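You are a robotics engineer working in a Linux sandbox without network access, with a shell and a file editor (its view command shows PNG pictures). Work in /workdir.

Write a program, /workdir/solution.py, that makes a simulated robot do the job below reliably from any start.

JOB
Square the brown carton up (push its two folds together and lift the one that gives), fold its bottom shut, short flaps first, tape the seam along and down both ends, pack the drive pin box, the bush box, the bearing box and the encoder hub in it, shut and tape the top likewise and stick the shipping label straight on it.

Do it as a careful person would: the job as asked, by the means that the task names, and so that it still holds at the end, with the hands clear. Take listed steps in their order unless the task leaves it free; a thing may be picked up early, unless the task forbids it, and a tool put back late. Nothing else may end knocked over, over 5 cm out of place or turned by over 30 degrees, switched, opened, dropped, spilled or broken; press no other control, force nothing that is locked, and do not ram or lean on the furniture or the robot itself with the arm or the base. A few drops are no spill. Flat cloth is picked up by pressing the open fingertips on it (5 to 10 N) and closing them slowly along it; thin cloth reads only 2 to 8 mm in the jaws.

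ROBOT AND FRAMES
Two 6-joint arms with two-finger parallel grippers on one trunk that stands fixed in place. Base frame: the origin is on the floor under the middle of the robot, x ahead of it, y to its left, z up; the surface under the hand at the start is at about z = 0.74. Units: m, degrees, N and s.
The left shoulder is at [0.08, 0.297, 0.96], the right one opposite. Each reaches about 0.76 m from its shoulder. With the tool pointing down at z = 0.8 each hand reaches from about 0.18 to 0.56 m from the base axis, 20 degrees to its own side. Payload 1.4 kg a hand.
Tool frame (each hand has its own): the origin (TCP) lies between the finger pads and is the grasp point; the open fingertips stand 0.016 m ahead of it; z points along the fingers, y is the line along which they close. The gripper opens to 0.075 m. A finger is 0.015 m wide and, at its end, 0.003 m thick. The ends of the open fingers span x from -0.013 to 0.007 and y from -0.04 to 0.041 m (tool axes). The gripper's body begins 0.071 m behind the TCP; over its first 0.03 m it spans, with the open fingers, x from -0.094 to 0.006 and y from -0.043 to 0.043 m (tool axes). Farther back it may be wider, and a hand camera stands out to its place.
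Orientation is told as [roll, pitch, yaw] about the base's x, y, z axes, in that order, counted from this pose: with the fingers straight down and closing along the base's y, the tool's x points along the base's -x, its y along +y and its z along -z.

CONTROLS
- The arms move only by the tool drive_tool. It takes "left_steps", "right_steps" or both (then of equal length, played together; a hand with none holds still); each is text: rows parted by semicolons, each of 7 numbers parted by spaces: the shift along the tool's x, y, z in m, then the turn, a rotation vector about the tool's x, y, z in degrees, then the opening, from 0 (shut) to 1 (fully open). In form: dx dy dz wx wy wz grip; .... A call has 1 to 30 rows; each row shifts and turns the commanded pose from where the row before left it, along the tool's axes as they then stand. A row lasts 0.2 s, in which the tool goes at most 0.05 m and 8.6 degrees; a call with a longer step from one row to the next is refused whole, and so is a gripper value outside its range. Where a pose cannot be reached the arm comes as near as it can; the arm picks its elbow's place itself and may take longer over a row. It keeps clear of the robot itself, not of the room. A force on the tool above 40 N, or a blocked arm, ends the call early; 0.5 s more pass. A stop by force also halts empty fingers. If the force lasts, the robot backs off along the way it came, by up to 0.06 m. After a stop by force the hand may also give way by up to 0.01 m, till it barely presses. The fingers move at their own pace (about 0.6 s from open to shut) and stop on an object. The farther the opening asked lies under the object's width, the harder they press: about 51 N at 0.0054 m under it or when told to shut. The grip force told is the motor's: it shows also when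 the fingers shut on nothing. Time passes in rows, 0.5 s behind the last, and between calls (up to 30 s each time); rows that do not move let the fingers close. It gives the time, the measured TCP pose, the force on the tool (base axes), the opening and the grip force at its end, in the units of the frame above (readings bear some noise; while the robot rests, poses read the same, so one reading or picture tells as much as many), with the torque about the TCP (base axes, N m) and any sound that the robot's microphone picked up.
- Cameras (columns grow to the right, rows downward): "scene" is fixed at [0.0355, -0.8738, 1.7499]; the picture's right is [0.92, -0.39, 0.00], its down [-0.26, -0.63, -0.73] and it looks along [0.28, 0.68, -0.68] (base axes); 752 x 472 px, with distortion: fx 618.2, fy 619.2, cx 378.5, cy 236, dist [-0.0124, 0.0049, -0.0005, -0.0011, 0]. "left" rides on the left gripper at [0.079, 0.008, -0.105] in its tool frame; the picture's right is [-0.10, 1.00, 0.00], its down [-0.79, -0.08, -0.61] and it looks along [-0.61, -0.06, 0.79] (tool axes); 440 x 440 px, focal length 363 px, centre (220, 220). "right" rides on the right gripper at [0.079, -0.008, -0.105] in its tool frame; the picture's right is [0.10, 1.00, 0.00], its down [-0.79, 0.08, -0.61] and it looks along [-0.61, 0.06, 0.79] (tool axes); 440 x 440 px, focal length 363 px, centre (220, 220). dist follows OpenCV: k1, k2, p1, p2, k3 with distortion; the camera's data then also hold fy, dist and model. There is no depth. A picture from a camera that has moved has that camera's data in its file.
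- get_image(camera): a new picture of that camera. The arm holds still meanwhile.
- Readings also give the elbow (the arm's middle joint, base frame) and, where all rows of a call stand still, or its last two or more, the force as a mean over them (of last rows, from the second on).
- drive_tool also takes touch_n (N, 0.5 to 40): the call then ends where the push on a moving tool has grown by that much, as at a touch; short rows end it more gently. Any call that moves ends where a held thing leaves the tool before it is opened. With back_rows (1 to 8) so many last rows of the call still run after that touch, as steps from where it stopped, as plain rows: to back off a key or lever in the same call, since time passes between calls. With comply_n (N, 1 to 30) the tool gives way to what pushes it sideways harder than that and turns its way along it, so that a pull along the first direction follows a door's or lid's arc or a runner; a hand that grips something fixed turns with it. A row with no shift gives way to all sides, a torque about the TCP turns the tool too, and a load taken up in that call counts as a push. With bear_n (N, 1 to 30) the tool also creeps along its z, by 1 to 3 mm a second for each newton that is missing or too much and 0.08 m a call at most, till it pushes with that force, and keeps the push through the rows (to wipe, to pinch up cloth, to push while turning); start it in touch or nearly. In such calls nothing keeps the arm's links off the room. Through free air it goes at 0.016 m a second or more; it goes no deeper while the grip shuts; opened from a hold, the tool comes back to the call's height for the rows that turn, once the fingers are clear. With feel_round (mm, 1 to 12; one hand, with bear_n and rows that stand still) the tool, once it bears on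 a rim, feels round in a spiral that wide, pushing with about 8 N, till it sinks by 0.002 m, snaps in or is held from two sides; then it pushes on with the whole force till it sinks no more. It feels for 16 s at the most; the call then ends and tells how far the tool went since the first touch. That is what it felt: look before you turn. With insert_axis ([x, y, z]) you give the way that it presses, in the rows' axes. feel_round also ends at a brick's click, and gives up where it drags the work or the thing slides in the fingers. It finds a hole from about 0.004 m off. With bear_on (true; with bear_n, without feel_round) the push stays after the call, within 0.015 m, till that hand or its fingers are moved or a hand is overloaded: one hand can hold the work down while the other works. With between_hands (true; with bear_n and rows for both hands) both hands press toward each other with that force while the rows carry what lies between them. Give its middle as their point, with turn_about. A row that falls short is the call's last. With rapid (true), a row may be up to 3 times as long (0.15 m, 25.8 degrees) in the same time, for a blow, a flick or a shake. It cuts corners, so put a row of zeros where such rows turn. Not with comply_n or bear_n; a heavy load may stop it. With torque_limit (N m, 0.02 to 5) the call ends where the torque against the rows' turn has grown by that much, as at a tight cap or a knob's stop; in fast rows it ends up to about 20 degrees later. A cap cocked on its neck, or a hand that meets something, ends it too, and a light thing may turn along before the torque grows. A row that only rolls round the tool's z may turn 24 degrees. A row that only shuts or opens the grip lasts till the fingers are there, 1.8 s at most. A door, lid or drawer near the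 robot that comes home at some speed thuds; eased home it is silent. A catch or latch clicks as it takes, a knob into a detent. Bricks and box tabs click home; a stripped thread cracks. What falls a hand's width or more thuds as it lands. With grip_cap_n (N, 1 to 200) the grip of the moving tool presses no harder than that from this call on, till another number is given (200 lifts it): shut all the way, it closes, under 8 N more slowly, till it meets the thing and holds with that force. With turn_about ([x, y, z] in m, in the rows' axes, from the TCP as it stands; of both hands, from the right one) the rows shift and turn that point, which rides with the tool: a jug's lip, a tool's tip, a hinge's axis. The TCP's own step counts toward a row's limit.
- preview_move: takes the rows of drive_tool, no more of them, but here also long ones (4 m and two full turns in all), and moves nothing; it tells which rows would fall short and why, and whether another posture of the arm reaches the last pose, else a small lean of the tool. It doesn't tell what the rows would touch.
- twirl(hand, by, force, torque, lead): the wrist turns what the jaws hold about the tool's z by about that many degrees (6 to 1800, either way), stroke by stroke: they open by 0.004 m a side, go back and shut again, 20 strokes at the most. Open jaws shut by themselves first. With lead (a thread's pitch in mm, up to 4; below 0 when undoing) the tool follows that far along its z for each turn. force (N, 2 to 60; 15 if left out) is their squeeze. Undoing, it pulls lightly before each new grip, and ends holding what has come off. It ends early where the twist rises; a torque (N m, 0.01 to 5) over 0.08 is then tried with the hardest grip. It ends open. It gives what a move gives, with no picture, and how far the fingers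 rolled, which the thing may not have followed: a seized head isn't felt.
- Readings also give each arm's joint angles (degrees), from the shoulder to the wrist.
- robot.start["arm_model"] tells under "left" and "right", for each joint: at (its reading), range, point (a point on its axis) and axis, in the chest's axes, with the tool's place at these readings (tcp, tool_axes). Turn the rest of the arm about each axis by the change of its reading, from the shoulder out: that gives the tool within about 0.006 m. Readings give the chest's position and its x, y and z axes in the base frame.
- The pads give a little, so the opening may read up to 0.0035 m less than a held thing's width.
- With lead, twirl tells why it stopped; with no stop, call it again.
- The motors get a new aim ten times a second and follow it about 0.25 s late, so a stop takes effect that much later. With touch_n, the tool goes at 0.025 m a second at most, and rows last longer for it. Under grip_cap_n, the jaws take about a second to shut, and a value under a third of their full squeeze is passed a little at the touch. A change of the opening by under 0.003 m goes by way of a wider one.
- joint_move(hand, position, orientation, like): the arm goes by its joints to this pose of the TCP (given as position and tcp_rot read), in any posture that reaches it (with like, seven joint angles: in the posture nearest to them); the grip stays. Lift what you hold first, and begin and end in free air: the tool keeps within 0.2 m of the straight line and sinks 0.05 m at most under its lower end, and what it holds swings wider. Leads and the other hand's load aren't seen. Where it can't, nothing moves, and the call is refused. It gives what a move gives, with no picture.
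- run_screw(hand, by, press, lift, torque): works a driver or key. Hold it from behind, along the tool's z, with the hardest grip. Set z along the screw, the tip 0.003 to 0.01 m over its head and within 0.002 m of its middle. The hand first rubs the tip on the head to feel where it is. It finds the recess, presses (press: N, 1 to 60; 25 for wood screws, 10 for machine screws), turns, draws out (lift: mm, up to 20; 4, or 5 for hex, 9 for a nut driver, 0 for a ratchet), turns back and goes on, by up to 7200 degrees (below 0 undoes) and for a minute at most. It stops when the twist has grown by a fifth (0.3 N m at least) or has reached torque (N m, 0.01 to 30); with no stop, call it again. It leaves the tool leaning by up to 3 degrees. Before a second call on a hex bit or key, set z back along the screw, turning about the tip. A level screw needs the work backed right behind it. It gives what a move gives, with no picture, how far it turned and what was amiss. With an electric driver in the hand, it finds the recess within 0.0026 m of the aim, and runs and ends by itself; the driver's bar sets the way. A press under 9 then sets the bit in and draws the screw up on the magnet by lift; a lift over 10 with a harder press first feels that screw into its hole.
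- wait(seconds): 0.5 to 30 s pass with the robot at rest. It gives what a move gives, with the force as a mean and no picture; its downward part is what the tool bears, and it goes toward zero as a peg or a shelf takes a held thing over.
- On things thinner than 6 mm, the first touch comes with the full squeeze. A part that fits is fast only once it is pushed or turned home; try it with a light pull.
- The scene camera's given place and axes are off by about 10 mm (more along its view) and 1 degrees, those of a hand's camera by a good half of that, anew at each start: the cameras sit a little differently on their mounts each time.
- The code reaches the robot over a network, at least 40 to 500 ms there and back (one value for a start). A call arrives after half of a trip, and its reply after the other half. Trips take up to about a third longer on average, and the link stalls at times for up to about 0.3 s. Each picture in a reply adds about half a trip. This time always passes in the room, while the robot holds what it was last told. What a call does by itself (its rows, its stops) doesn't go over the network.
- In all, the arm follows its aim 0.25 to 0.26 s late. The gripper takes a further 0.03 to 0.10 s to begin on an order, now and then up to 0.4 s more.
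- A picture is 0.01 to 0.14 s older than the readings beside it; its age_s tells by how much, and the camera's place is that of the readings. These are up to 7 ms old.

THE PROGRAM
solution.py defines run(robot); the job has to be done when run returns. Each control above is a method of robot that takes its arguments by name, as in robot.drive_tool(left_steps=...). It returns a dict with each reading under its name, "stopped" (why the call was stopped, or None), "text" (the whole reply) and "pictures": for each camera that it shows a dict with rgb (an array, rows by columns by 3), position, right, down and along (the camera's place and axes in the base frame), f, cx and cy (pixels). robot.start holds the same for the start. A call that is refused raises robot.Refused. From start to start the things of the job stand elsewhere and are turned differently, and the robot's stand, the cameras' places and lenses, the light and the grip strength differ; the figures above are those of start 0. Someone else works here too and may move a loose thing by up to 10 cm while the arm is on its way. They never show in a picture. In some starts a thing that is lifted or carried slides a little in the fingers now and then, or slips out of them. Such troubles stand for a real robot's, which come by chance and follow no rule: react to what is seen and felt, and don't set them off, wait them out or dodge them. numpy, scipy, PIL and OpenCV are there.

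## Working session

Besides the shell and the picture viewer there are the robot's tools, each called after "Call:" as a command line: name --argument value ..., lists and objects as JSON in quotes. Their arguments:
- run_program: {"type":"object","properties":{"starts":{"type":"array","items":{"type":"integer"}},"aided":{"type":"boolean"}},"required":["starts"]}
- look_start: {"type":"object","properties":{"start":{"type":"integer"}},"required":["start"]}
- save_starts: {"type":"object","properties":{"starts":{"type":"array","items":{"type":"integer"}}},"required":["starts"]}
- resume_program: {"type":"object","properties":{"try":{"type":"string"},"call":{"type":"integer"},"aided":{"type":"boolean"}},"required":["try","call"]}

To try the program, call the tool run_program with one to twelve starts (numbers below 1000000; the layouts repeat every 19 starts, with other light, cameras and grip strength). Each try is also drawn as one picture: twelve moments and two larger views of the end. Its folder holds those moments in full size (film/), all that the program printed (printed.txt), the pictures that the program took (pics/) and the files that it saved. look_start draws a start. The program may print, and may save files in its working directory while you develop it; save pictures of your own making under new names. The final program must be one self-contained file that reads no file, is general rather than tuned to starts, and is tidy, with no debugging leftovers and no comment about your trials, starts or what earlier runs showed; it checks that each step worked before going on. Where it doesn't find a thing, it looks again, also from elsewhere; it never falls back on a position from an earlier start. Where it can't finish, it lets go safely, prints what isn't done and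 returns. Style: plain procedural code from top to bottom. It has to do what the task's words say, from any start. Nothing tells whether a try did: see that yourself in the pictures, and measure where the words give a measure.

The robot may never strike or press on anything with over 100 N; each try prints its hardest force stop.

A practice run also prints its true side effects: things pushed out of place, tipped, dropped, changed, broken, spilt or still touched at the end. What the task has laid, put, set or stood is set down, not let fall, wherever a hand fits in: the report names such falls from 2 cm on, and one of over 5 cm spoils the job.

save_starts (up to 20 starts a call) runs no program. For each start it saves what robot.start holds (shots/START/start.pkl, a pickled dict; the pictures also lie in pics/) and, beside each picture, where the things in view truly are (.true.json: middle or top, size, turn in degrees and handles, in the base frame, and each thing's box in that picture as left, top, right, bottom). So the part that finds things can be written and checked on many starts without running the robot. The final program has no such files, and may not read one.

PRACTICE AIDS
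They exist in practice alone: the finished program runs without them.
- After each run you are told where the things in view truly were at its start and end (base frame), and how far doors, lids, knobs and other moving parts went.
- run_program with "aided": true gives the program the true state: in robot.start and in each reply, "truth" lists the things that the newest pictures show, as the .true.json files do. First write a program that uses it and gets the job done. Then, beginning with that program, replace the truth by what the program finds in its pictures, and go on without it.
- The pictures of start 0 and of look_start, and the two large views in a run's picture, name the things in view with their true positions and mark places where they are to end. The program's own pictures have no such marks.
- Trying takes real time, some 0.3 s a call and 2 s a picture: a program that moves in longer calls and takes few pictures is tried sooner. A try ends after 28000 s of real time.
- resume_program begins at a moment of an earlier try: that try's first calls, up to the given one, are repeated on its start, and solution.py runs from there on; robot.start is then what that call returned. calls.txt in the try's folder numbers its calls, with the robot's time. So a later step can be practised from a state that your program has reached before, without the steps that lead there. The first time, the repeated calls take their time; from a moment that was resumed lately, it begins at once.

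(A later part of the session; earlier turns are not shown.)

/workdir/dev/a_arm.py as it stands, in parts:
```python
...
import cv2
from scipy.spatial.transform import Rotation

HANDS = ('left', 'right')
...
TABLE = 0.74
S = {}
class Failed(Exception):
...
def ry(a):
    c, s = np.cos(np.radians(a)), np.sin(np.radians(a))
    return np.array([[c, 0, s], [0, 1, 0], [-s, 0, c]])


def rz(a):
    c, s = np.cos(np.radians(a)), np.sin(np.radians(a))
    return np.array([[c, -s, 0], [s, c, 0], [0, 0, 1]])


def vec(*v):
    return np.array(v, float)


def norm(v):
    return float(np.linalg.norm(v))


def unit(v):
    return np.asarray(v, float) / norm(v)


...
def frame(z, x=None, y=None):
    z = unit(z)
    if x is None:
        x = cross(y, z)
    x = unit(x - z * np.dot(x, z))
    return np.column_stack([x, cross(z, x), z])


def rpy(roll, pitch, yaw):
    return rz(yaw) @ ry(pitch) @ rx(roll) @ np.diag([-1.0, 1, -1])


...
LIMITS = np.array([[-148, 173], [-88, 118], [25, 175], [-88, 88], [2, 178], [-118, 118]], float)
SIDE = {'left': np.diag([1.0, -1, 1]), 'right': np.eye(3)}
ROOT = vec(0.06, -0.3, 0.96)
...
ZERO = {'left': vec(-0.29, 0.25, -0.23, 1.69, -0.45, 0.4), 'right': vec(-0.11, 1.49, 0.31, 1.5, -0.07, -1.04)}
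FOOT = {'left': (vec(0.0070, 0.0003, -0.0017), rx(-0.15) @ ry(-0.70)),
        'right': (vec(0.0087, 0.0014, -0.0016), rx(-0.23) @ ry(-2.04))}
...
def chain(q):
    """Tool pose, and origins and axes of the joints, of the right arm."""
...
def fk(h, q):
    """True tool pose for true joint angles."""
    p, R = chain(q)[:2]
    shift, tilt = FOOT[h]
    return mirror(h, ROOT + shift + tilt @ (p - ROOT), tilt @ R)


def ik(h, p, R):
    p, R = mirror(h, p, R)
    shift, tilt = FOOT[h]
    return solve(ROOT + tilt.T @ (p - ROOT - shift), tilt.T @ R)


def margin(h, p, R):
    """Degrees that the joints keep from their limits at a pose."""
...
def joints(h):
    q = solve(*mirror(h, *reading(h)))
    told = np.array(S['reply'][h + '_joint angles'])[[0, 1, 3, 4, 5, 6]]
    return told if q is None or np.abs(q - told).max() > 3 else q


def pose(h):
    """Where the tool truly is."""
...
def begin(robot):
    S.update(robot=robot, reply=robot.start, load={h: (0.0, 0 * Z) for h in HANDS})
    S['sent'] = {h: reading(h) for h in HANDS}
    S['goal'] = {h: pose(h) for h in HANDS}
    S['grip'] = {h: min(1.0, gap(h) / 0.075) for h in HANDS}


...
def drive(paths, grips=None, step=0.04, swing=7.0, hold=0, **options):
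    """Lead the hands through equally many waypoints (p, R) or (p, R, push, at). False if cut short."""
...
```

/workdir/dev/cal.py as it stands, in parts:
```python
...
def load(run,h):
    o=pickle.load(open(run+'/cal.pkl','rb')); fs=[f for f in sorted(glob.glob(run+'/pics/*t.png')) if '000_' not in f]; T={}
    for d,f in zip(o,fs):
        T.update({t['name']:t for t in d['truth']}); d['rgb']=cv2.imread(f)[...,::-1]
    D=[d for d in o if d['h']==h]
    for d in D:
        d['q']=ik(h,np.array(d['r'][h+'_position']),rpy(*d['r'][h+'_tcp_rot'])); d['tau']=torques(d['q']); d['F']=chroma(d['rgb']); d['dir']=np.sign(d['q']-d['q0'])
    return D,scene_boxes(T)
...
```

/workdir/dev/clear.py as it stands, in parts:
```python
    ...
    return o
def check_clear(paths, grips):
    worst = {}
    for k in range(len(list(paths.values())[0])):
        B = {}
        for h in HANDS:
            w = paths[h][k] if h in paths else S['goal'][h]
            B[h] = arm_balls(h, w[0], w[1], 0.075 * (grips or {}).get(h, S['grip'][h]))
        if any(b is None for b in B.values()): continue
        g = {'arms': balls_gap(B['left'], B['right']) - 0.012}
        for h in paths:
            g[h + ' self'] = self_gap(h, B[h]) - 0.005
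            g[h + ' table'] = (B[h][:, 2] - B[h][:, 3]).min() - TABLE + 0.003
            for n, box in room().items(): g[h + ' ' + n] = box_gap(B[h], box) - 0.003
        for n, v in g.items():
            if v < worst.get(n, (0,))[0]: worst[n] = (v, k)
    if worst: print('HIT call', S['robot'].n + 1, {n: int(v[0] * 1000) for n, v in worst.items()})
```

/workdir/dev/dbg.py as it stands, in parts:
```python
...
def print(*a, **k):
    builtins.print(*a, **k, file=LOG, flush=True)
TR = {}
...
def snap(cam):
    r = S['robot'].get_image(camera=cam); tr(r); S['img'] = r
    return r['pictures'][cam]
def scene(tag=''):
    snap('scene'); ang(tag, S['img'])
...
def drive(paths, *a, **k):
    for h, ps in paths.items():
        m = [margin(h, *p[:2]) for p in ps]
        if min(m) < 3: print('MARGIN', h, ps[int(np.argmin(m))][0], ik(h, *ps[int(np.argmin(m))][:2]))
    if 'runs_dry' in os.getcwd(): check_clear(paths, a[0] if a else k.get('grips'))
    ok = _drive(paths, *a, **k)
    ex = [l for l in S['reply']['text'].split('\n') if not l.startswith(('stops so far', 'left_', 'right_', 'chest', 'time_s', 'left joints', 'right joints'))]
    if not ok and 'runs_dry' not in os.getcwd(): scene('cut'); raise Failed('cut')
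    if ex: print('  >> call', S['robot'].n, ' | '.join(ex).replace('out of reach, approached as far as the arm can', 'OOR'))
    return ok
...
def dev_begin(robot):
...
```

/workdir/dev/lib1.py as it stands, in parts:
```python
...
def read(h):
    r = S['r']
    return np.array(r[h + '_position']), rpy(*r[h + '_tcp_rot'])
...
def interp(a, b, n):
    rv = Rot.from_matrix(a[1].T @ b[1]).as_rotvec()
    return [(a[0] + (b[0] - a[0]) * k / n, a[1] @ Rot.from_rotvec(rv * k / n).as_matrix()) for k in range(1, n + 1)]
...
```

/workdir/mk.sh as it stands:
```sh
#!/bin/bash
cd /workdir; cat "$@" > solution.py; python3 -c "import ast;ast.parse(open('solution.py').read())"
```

View /workdir/v/a.png

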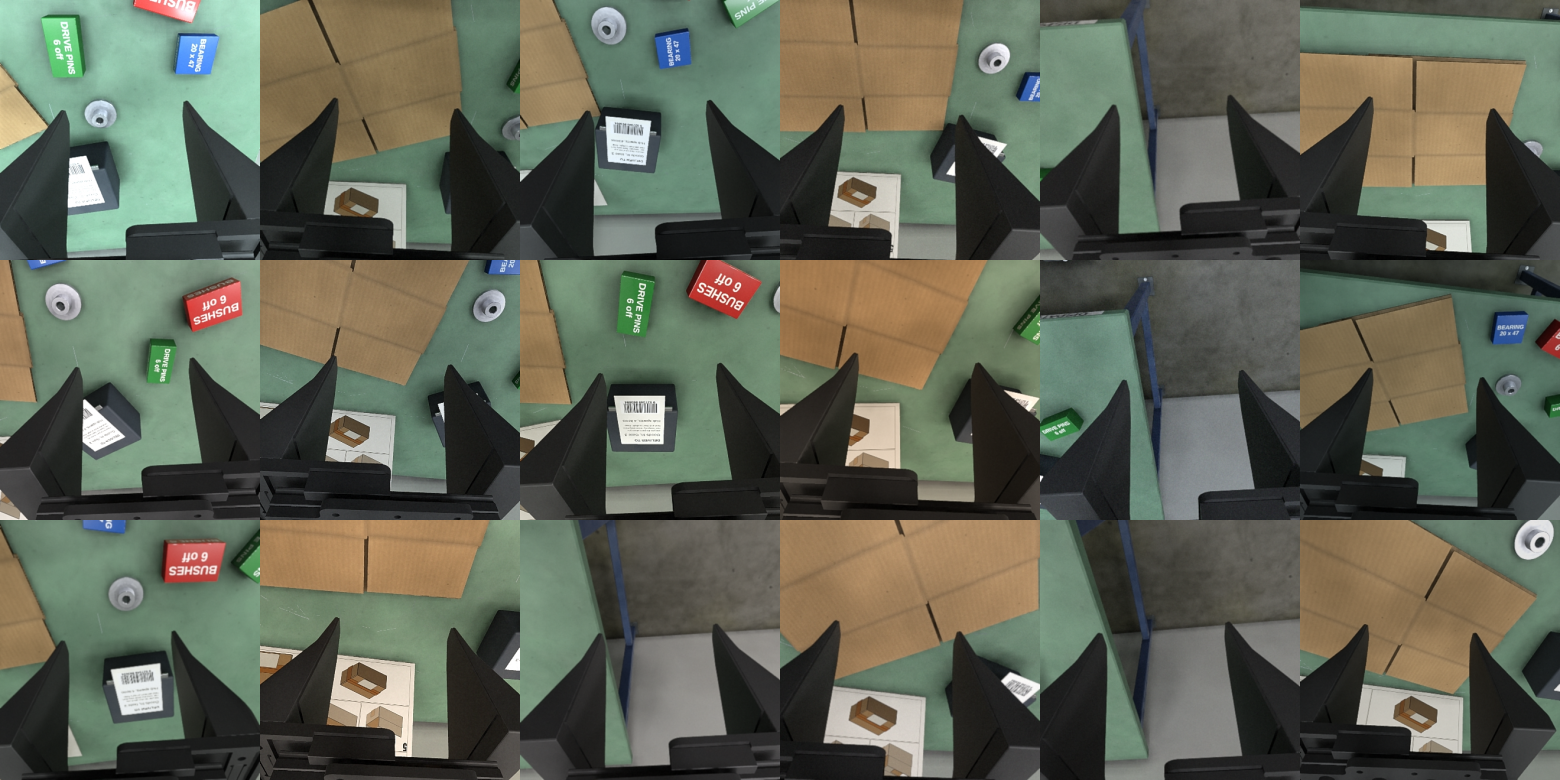

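```bash
cd /workdir && cat > dev/b_room.py <<'E'


# ---------------------------------------------------------------- keeping clear
# Arms and what they hold are sets of balls (x, y, z, radius); the room is a set of boxes (middle, axes, half sizes).

FINGER = np.array([(0.005, 0.003, 0.015), (0.005, 0.006, 0), (0.005, 0.009, -0.015), (0.005, 0.016, -0.03),
                   (0.005, 0.023, -0.045), (0.005, 0.03, -0.06), (-0.01, 0.003, 0.015), (-0.021, 0.005, 0.003),
                   (-0.032, 0.007, -0.01), (-0.044, 0.01, -0.023), (-0.055, 0.013, -0.035), (-0.078, 0.018, -0.052),
                   (-0.1, 0.022, -0.062), (-0.05, 0.03, -0.065)])
PALM = np.array([(x, y, -0.083, 0.013) for x in (-0.088, -0.065, -0.04, -0.01) for y in (-0.033, 0, 0.033)]
                + [(-0.044, 0, z, 0.031) for z in (-0.11, -0.13, -0.15, -0.17, -0.185)]
                + [(x, 0, -0.125, 0.009) for x in (0, 0.02, 0.04, 0.06)] + [(0.086, 0, -0.118, 0.02)])
TRUNK = (vec(0, 0, 0.87), np.eye(3), vec(0.125, 0.4, 0.027))
OTHER = {'left': 'right', 'right': 'left'}


def moved(balls, p, R):
    return np.column_stack([balls[:, :3] @ R.T + p, balls[:, 3]])


def body(h, q, opening):
    """Balls of the hand with its load, and of the arm from the wrist back to the shoulder."""
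    jaw = np.vstack([FINGER, FINGER * (1, 0, 1)]) + 0.0375 * opening * Y
    jaws = np.column_stack([np.vstack([jaw, jaw * (1, -1, 1)]), np.full(2 * len(jaw), 0.001)])
    p, R, (_, p2, p3, p4, p5, _), axes = chain(q)
    elbow = p3 + 0.06 * rz(q[0]) @ ry(q[1] + q[2] - 90)[:, 2]
    arm = [(*(p5 - 0.065 * axes[4]), 0.04), (*((p4 + p5) / 2 - 0.04 * axes[4]), 0.035), (*p4, 0.038), (*p3, 0.05)]
    arm += [(*(p4 + t * (elbow - p4)), 0.035) for t in (0.15, 0.32, 0.49, 0.66, 0.83, 1)]
    arm += [(*(p2 + t * (p3 - p2)), 0.04) for t in (0.8, 0.6, 0.4, 0.2, 0)] + [(*(p2 - 0.04 * Z), 0.045)]
    shift, tilt = FOOT[h]
    foot = SIDE[h] @ (ROOT + shift - tilt @ ROOT), SIDE[h] @ tilt
    tool = foot[0] + foot[1] @ p, foot[1] @ R @ SIDE[h]
    return moved(np.vstack([jaws, PALM, S['held'][h]]), *tool), moved(np.array(arm), *foot)


def box_gap(balls, boxes):
    if not boxes:
        return 1.0
    middle, axes, half = (np.array(part) for part in zip(*boxes))
    d = np.abs((balls[:, :3] - middle[:, None]) @ axes) - half[:, None]
    return (np.linalg.norm(np.maximum(d, 0), axis=2) + np.minimum(d.max(axis=2), 0) - balls[:, 3]).min()


def ball_gap(a, b):
    return (cdist(a[:, :3], b[:, :3]) - a[:, 3:] - b[:, 3]).min()


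def obstacles(*but):
    return [box for name, boxes in S['room'].items() if name not in but for box in boxes]


def other_arm(h):
    o = OTHER[h]
    return np.vstack(body(o, joints(o) + ZERO[o], S['grip'][o]))


def clearance(h, q, opening, boxes, other=None, floor=TABLE):
    hand, arm = body(h, q, opening)
    front = np.vstack([hand, arm[:10]])
    return min(box_gap(front, boxes), box_gap(front[:len(hand) + 3], [TRUNK]), ball_gap(hand, arm[10:]),
               (front[:, 2] - front[:, 3]).min() - floor, 1 if other is None else ball_gap(front, other) - 0.012)


def rating(h, poses, opening, boxes, room=0.012):
    """1 or a little more if the arm has ample room in all these poses, under 0 if it has none."""
    free = min(margin(h, *w[:2]) for w in poses)
    if free < 0:
        return -9.0
    gaps = [clearance(h, ik(h, *w[:2]), opening, boxes, floor=0) for w in poses]
    return min(1, free / 12, min(gaps) / room) + free / 1000


def route(h, goal, opening):
    """Joint angles along a free way to a pose."""
    start, end = ik(h, *S['goal'][h]), ik(h, *goal[:2])
    if end is None:
        raise Failed('a pose is out of reach of the %s arm' % h)
    boxes, other = obstacles(), other_arm(h)
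    ends = [clearance(h, q, opening, boxes, other) for q in (start, end)]
    steps = np.arange(1, 24)
    wanted = np.minimum(0.03, np.minimum(ends[0] + 0.003 * steps, ends[1] + 0.003 * steps[::-1]) - 0.004)

    def judge(vias):
        corners = np.array([start, *vias, end])
        length = np.cumsum([0, *np.abs(np.diff(corners, axis=0)).max(axis=1) + 0.01])
        way = np.column_stack([np.interp(steps / 24 * length[-1], length, joint) for joint in corners.T])
        gaps = np.array([clearance(h, q, opening, boxes, other) for q in way])
        lack = np.maximum(wanted - gaps, 0)
        return lack.sum() + 5e-5 * length[-1], lack.max(), gaps.min(), corners

    chance = np.random.default_rng(0)
    best = judge([start + (end - start) * t for t in (1 / 3, 2 / 3)])
    for attempt in range(400):
        if best[1] < 0.002 + 0.004 * (attempt // 100):
            break
        spread = chance.choice([4, 10, 25])
        vias = best[3][1:3] + spread * (chance.normal(size=(2, 6)) * chance.integers(0, 2, (2, 1)) + chance.normal(size=6) / 2)
        best = min(best, judge(np.clip(vias, LIMITS[:, 0] + 6, LIMITS[:, 1] - 6)), key=lambda b: b[0])
    if best[2] < min(0.004, *ends) - 0.006:
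        raise Failed('no free way for the %s arm' % h)
    return [a + (b - a) * t for a, b in zip(best[3], best[3][1:])
            for t in np.linspace(0, 1, int(np.abs(b - a).max() / 5) + 2)[1:]]


def travel(left=None, right=None, opening=None):
    """Take the hands, one after the other, through free air to these poses."""
    for h, goal in zip(HANDS, (left, right)):
        if goal is not None:
            wide = S['grip'][h] if opening is None else opening
            drive({h: [fk(h, q) for q in route(h, goal, max(wide, S['grip'][h]))]}, {h: wide}, step=0.049, swing=8.5)
E
python3 - <<'E'
s=open('/workdir/dev/a_arm.py').read()
s=s.replace("from scipy.spatial.transform","from scipy.spatial.distance import cdist\nfrom scipy.spatial.transform")
s=s.replace("load={h: (0.0, 0 * Z) for h in HANDS})","room={}, load={h: (0.0, 0 * Z) for h in HANDS},\n             held={h: np.zeros((0, 4)) for h in HANDS})")
open('/workdir/dev/a_arm.py','w').write(s)
E
cat > dev/off.py <<'E'
import numpy as np, os, itertools, pickle, glob, time, json
for f in ('a_arm','b_room','truth'): exec(open('/workdir/dev/%s.py'%f).read())
S.update(room={},load={h:(0,Z) for h in HANDS},held={h:np.zeros((0,4)) for h in HANDS})
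np.set_printoptions(precision=3, suppress=True, linewidth=170)
E
cat > /tmp/s.py <<'E'
exec(open('/workdir/dev/off.py').read())
for n in range(19):
    st=pickle.load(open(f'/workdir/shots/{n}/start.pkl','rb')); print(n,st['left_position'],st['right_position'],st['pictures']['scene']['position'])
m=vec(.079,-.008,-.105); ax=unit(vec(-.61,.06,.79))
print('max eye height for aim axis (15deg above optical) tilt from vertical')
for tilt in (0,10,20,30,40,50):
    best=[]
    for yaw in (0,60,90):
      b=(0,)
      for r in np.arange(.1,.6,.03):
        for z in np.arange(1.4,.9,-.02):
            R=rpy(0,22-tilt,yaw); p=vec(.06+r,-.3,z)
            if margin('right',p,R)>5 and clearance('right',ik('right',p,R),1,[])>.01: b=max(b,(round((p+R@m)[2],2),round(r,2),round(z,2))); break
      best.append(tuple(float(v) for v in b))
    print(tilt,best)
t=time.time(); q=ik('right',vec(.35,-.3,.9),rpy(0,0,0)); o=np.vstack(body('left',q,1))
for i in range(200): clearance('right',q,1,[TRUNK]*10,o)
print((time.time()-t)/200)
E
OMP_NUM_THREADS=1 timeout 200 python3 /tmp/s.py
```

```text
0 [0.3066, 0.2518, 0.9552] [0.2722, -0.0331, 0.9561] [ 0.035 -0.874  1.75 ]
1 [0.2991, 0.1525, 0.9988] [0.2589, -0.0904, 1.0184] [ 0.116 -0.782  1.45 ]
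2 [0.3151, 0.1163, 0.9555] [0.3607, -0.1622, 0.9558] [ 0.226 -0.699  1.546]
3 [0.2984, 0.5563, 0.9562] [0.3206, -0.0938, 0.9562] [ 0.302 -0.722  1.468]
4 [0.3227, 0.5274, 0.9564] [0.3053, -0.1359, 0.9555] [-0.332  0.867  2.248]
5 [0.3115, 0.1272, 0.9799] [0.3028, -0.1445, 1.0239] [ 0.176 -0.869  1.412]
6 [0.2966, 0.3987, 0.9519] [0.3232, -0.2274, 1.023] [ 0.095 -0.865  1.473]
7 [0.3072, 0.1307, 0.9556] [0.3088, -0.1286, 0.984] [ 0.266 -0.864  1.446]
8 [0.2686, 0.0595, 0.9966] [0.3322, -0.2166, 0.9551] [-0.469 -1.091  1.991]
9 [0.2798, 0.4309, 0.9767] [0.2907, -0.1641, 1.0016] [ 0.175 -0.856  1.518]
10 [0.3544, 0.1773, 0.9557] [0.2591, -0.0915, 1.0021] [ 0.065 -0.783  1.471]
11 [0.3462, 0.4954, 0.9536] [0.3386, -0.2061, 0.9555] [0.037 0.542 1.687]
12 [0.2686, 0.058, 0.9556] [0.3394, -0.2063, 0.9866] [ 0.118 -0.852  1.452]
13 [0.2796, 0.4279, 0.9993] [0.3249, -0.2278, 0.9974] [ 0.319 -0.866  1.379]
14 [0.272, 0.4446, 0.9536] [0.3004, -0.1502, 1.022] [ 0.047 -0.794  1.408]
15 [0.2944, 0.4016, 0.9532] [0.3548, -0.2877, 0.9556] [0.148 0.542 1.694]
16 [0.3084, 0.128, 0.9558] [0.3048, -0.136, 0.956] [-0.075 -0.872  1.775]
17 [0.2831, 0.1814, 1.0116] [0.2703, -0.0501, 0.9555] [ 0.109 -0.597  1.507]
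18 [0.2879, 0.4156, 0.954] [0.3117, -0.2428, 0.9553] [ 0.025 -0.83   1.386]
max eye height for aim axis (15deg above optical) tilt from vertical
0 [(1.07, 0.22, 0.94), (1.09, 0.28, 0.96), (1.13, 0.34, 1.0)]
10 [(1.1, 0.19, 0.98), (1.1, 0.31, 0.98), (1.12, 0.37, 1.0)]
20 [(1.11, 0.28, 1.0), (1.11, 0.31, 1.0), (1.11, 0.37, 1.0)]
30 [(1.13, 0.31, 1.04), (1.11, 0.34, 1.02), (1.09, 0.34, 1.0)]
40 [(1.16, 0.34, 1.08), (1.12, 0.34, 1.04), (1.08, 0.34, 1.0)]
50 [(1.18, 0.4, 1.12), (1.12, 0.37, 1.06), (1.04, 0.37, 0.98)]
0.000565788745880127
```

```bash
cd /workdir && cat > /tmp/s.py <<'E'
exec(open('/workdir/dev/off.py').read())
MOUNT = {'left': (vec(0.079, 0.008, -0.105), frame(vec(-0.609, -0.06, 0.791), x=vec(-0.097, 0.995, 0))), 'right': (vec(0.079, -0.008, -0.105), frame(vec(-0.609, 0.06, 0.791), x=vec(0.097, 0.995, 0)))}
free=np.ones((440,440),np.uint8)
cv2.fillPoly(free,[np.array([(0,290),(105,160),(135,160),(140,390),(305,390),(305,160),(335,160),(440,290),(440,440),(0,440)])],0); free[:8]=0; free[:,:8]=0; free[:,-8:]=0
gx,gy=np.meshgrid(np.arange(.74,.1,-.02),np.arange(.5,-.86,-.02),indexing='ij'); P=np.stack([gx,gy,0*gx+.76],-1)
def cover(h,p,R):
    m,M=MOUNT[h]; c=(P-(p+R@m))@(R@M); u=220+363*c[...,0]/c[...,2]; v=220+363*c[...,1]/c[...,2]
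    ok=(c[...,2]>0)&(u>0)&(u<439)&(v>0)&(v<439); ok[ok]=free[v[ok].astype(int),u[ok].astype(int)]>0
    return ok&(np.linalg.norm(c,axis=-1)<.62)
SURVEY={'left':[(.30,.33,.97,12,0),(.33,.30,1.04,-12,0),(.36,.12,1.05,-15,-10),(.30,.08,.98,10,-5)],
 'right':[(.30,-.15,.98,12,5),(.36,-.18,1.05,-15,5),(.35,-.42,1.05,-15,-10),(.30,-.40,.97,12,-5),(.28,-.55,1.02,-5,-35)]}
N=0
for h in HANDS:
    for x,y,z,pi,ya in SURVEY[h]:
        p,R=vec(x,y,z),rpy(0,pi,ya); print(h,round(margin(h,p,R)),round(1000*clearance(h,ik(h,p,R),1,[])),end='; '); N=N+cover(h,p,R)
print()
for i,r in enumerate(N): print('%.2f'%gx[i,0],''.join(str(v) if v else '.' for v in r))
print('     '+''.join('%-10.1f'%y for y in gy[0,::10]))
E
OMP_NUM_THREADS=1 timeout 200 python3 /tmp/s.py
```

```text
left 6 63; left 11 81; left 9 111; left 1 108; right 2 84; right 11 104; right 11 100; right 6 76; right 6 93; 
0.74 .................11111111....111111111.....111111...................
0.72 .....1111222211..111111111221111111111...1121111111111..............
0.70 .....111222221111221111112222211111111....2222221111111.............
0.68 .....111222222111222222222222221112221....2222232111111..11.........
0.66 .....111222222111212222223333322233222...12222222111111.111111......
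0.64 1....2223333333312133222234444222332221.12333333321111..11122111....
0.62 1....2222333333322233322444443222332222122333333321111.1112222111...
0.60 11...2222333333323233333444443222343222233333323321111.112222221111.
0.58 111..122233333332223334434443322334332223333333333111112222222211111
0.56 1111.122233333322123344445444233334333223333333333111122222222111111
0.54 11111222233333322114444445444333333332223333333333111122222222111111
0.52 1111122223333332222444444344433333332222333332333311112222222111111.
0.50 111112222233433222234444334433333334222233433233332112222222211111..
0.48 111112222233433222233444334433333332222224433233332112222222111111..
0.46 11111222222344222233344333443333332222222443323333222222222111111...
0.44 2111122222223322223333433334333332321222342223333322222322211111....
0.42 211112222222332111334323333333332243111123222333322222332211111.....
0.40 2211122222223322112344223333333222221..112111233322223332211111.....
0.38 12211222222233221133222123312212221211111211122221112222111111......
0.36 1111.1111122332233332222111.222221121221121112222112222111111....111
0.34 11111111111121122222122222..2222211222222211111222222221111111111111
0.32 11111111111122222221112222222222111122222211111122222221111111111111
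0.30 11111111111112222221112222222222111122222211111111222221111111111111
0.28 1111111111111222222111122222222211112222221111111111221111111111111.
0.26 111111111111122222111112222222211111222222111111111111111111111111..
0.24 .11111111111111112111111222222211111122111111111111111..111111111...
0.22 ........1111111111.....12222221111...11111111111111111...111111.....
0.20 .........................11121.............................111......
0.18 ....................................................................
0.16 ....................................................................
0.14 ....................................................................
0.12 ....................................................................
     0.5       0.3       0.1       -0.1      -0.3      -0.5      -0.7      
```

```bash
cd /workdir && python3 - <<'E'
s=open('dev/dbg.py').read()
s=s.replace("    if not ok and 'runs_dry' not in os.getcwd(): scene('cut'); raise Failed('cut')\n","")
s=s.replace("    if 'runs_dry' in os.getcwd(): check_clear(paths, a[0] if a else k.get('grips'))\n","    if DRY: check_clear(paths, a[0] if a else k.get('grips'))\n")
s=s.replace("TR = {}\n","TR = {}\nDRY = 'runs_dry' in os.getcwd()\n",1)
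s+='''def check_clear(paths, grips):
    worst = {}
    for k in range(len(list(paths.values())[0])):
        Q = {h: ik(h, *(paths[h][k] if h in paths else S['goal'][h])[:2]) for h in HANDS}
        if any(q is None for q in Q.values()): continue
        B = {h: body(h, Q[h], (grips or {}).get(h, S['grip'][h])) for h in HANDS}; A = {h: np.vstack(B[h]) for h in HANDS}
        g = {'arms': ball_gap(A['left'], A['right']) - 0.012}
        for h in paths:
            hand, arm = B[h]
            g[h + ' self'] = min(box_gap(A[h][:len(hand) + 3], [TRUNK]), ball_gap(hand, arm[10:])) - 0.003
            g[h + ' table'] = (A[h][:, 2] - A[h][:, 3]).min() - TABLE + 0.003
            for n, boxes in S['room'].items(): g[h + ' ' + n] = box_gap(A[h], boxes) + (0.012 if n == 'carton' else -0.003)
        for n, v in g.items():
            if v < worst.get(n, (0,))[0]: worst[n] = (v, k)
    if worst:
        import traceback
        print('HIT', [f.name + ':%d' % f.lineno for f in traceback.extract_stack() if f.name not in ('drive', 'go', 'both', 'check_clear') and 'solution' in f.filename][-1], {n: int(v[0] * 1000) for n, v in worst.items()})
'''
open('dev/dbg.py','w').write(s)
E
cat > dev/g1.py <<'E'
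SURVEY = {'left': [(0.3, 0.3, 0.93, 20, 0), (0.33, 0.3, 1.04, -12, 0), (0.36, 0.12, 1.05, -15, -10), (0.3, 0.08, 0.93, 20, -5)],
          'right': [(0.3, -0.15, 0.93, 20, 5), (0.36, -0.18, 1.05, -15, 5), (0.35, -0.42, 1.05, -15, -10), (0.3, -0.4, 0.93, 20, -5), (0.28, -0.55, 1.02, -5, -35)]}
def run(robot):
    dev_begin(robot); out = []
    def rec(h, tag):
        if DRY: return
        pic = snap(h); out.append(dict(h=h, tag=tag, pic=pic, pose=pose(h) if h in HANDS else None, q={k: joints(k) for k in HANDS}, grip=dict(S['grip'])))
    S['room']['low'] = [(vec(0.45, 0, 0.74), np.eye(3), vec(0.3, 1, 0.085))]
    W = lambda v: (vec(*v[:3]), rpy(0, *v[3:]))
    travel(left=W(SURVEY['left'][0]))
    for h in ('right', 'left'):
        for v in SURVEY[h]:
            travel(**{h: W(v)}); rec(h, 'survey')
        if h == 'right': rec('scene', 'survey')
    S['room'] = {}
    for name, h, z in (('encoder hub', 'left', 0.865), ('drive pin box', 'left', 0.865), ('red tape gun', 'right', 0.9), ('shipping label', 'left', 0.93)):
        if name not in TR: continue
        c = vec(*TR[name]['centre'][:2], z)
        best = max((rating(h, [(c, rpy(0, pi, a))], 1, []) - abs(pi) / 2000, pi, a) for a in range(-90, 91, 30) for pi in (0, -15, -30))
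        if best[0] > 0.2: travel(**{h: (c, rpy(0, *best[1:]))}); rec(h, name)
    pickle.dump(dict(pics=out, TR=TR), open('data.pkl', 'wb'))
E
./mk.sh dev/a_arm.py dev/b_room.py dev/dbg.py dev/g1.py; for n in 0 3 8 12 17; do ./D $n; done
```

```text
dry ok t=35
MARGIN left [0.3  0.08 0.93] [34.458 36.185 75.155 86.764 79.822 27.796]

dry ok t=30
MARGIN left [0.3  0.08 0.93] [34.458 36.185 75.155 86.764 79.822 27.796]

dry ok t=32
MARGIN left [0.3  0.08 0.93] [34.458 36.185 75.155 86.764 79.822 27.796]

dry ok t=33
MARGIN left [0.3  0.08 0.93] [34.458 36.185 75.155 86.764 79.822 27.796]

dry ok t=32
MARGIN left [0.3  0.08 0.93] [34.458 36.185 75.155 86.764 79.822 27.796]
```

```bash
cd /workdir && sed -i 's/(0.3, 0.08, 0.93, 20, -5)/(0.29, 0.08, 0.93, 17, -5)/' dev/g1.py && ./mk.sh dev/a_arm.py dev/b_room.py dev/dbg.py dev/g1.py && ./D 0
```

```text
dry ok t=35
```

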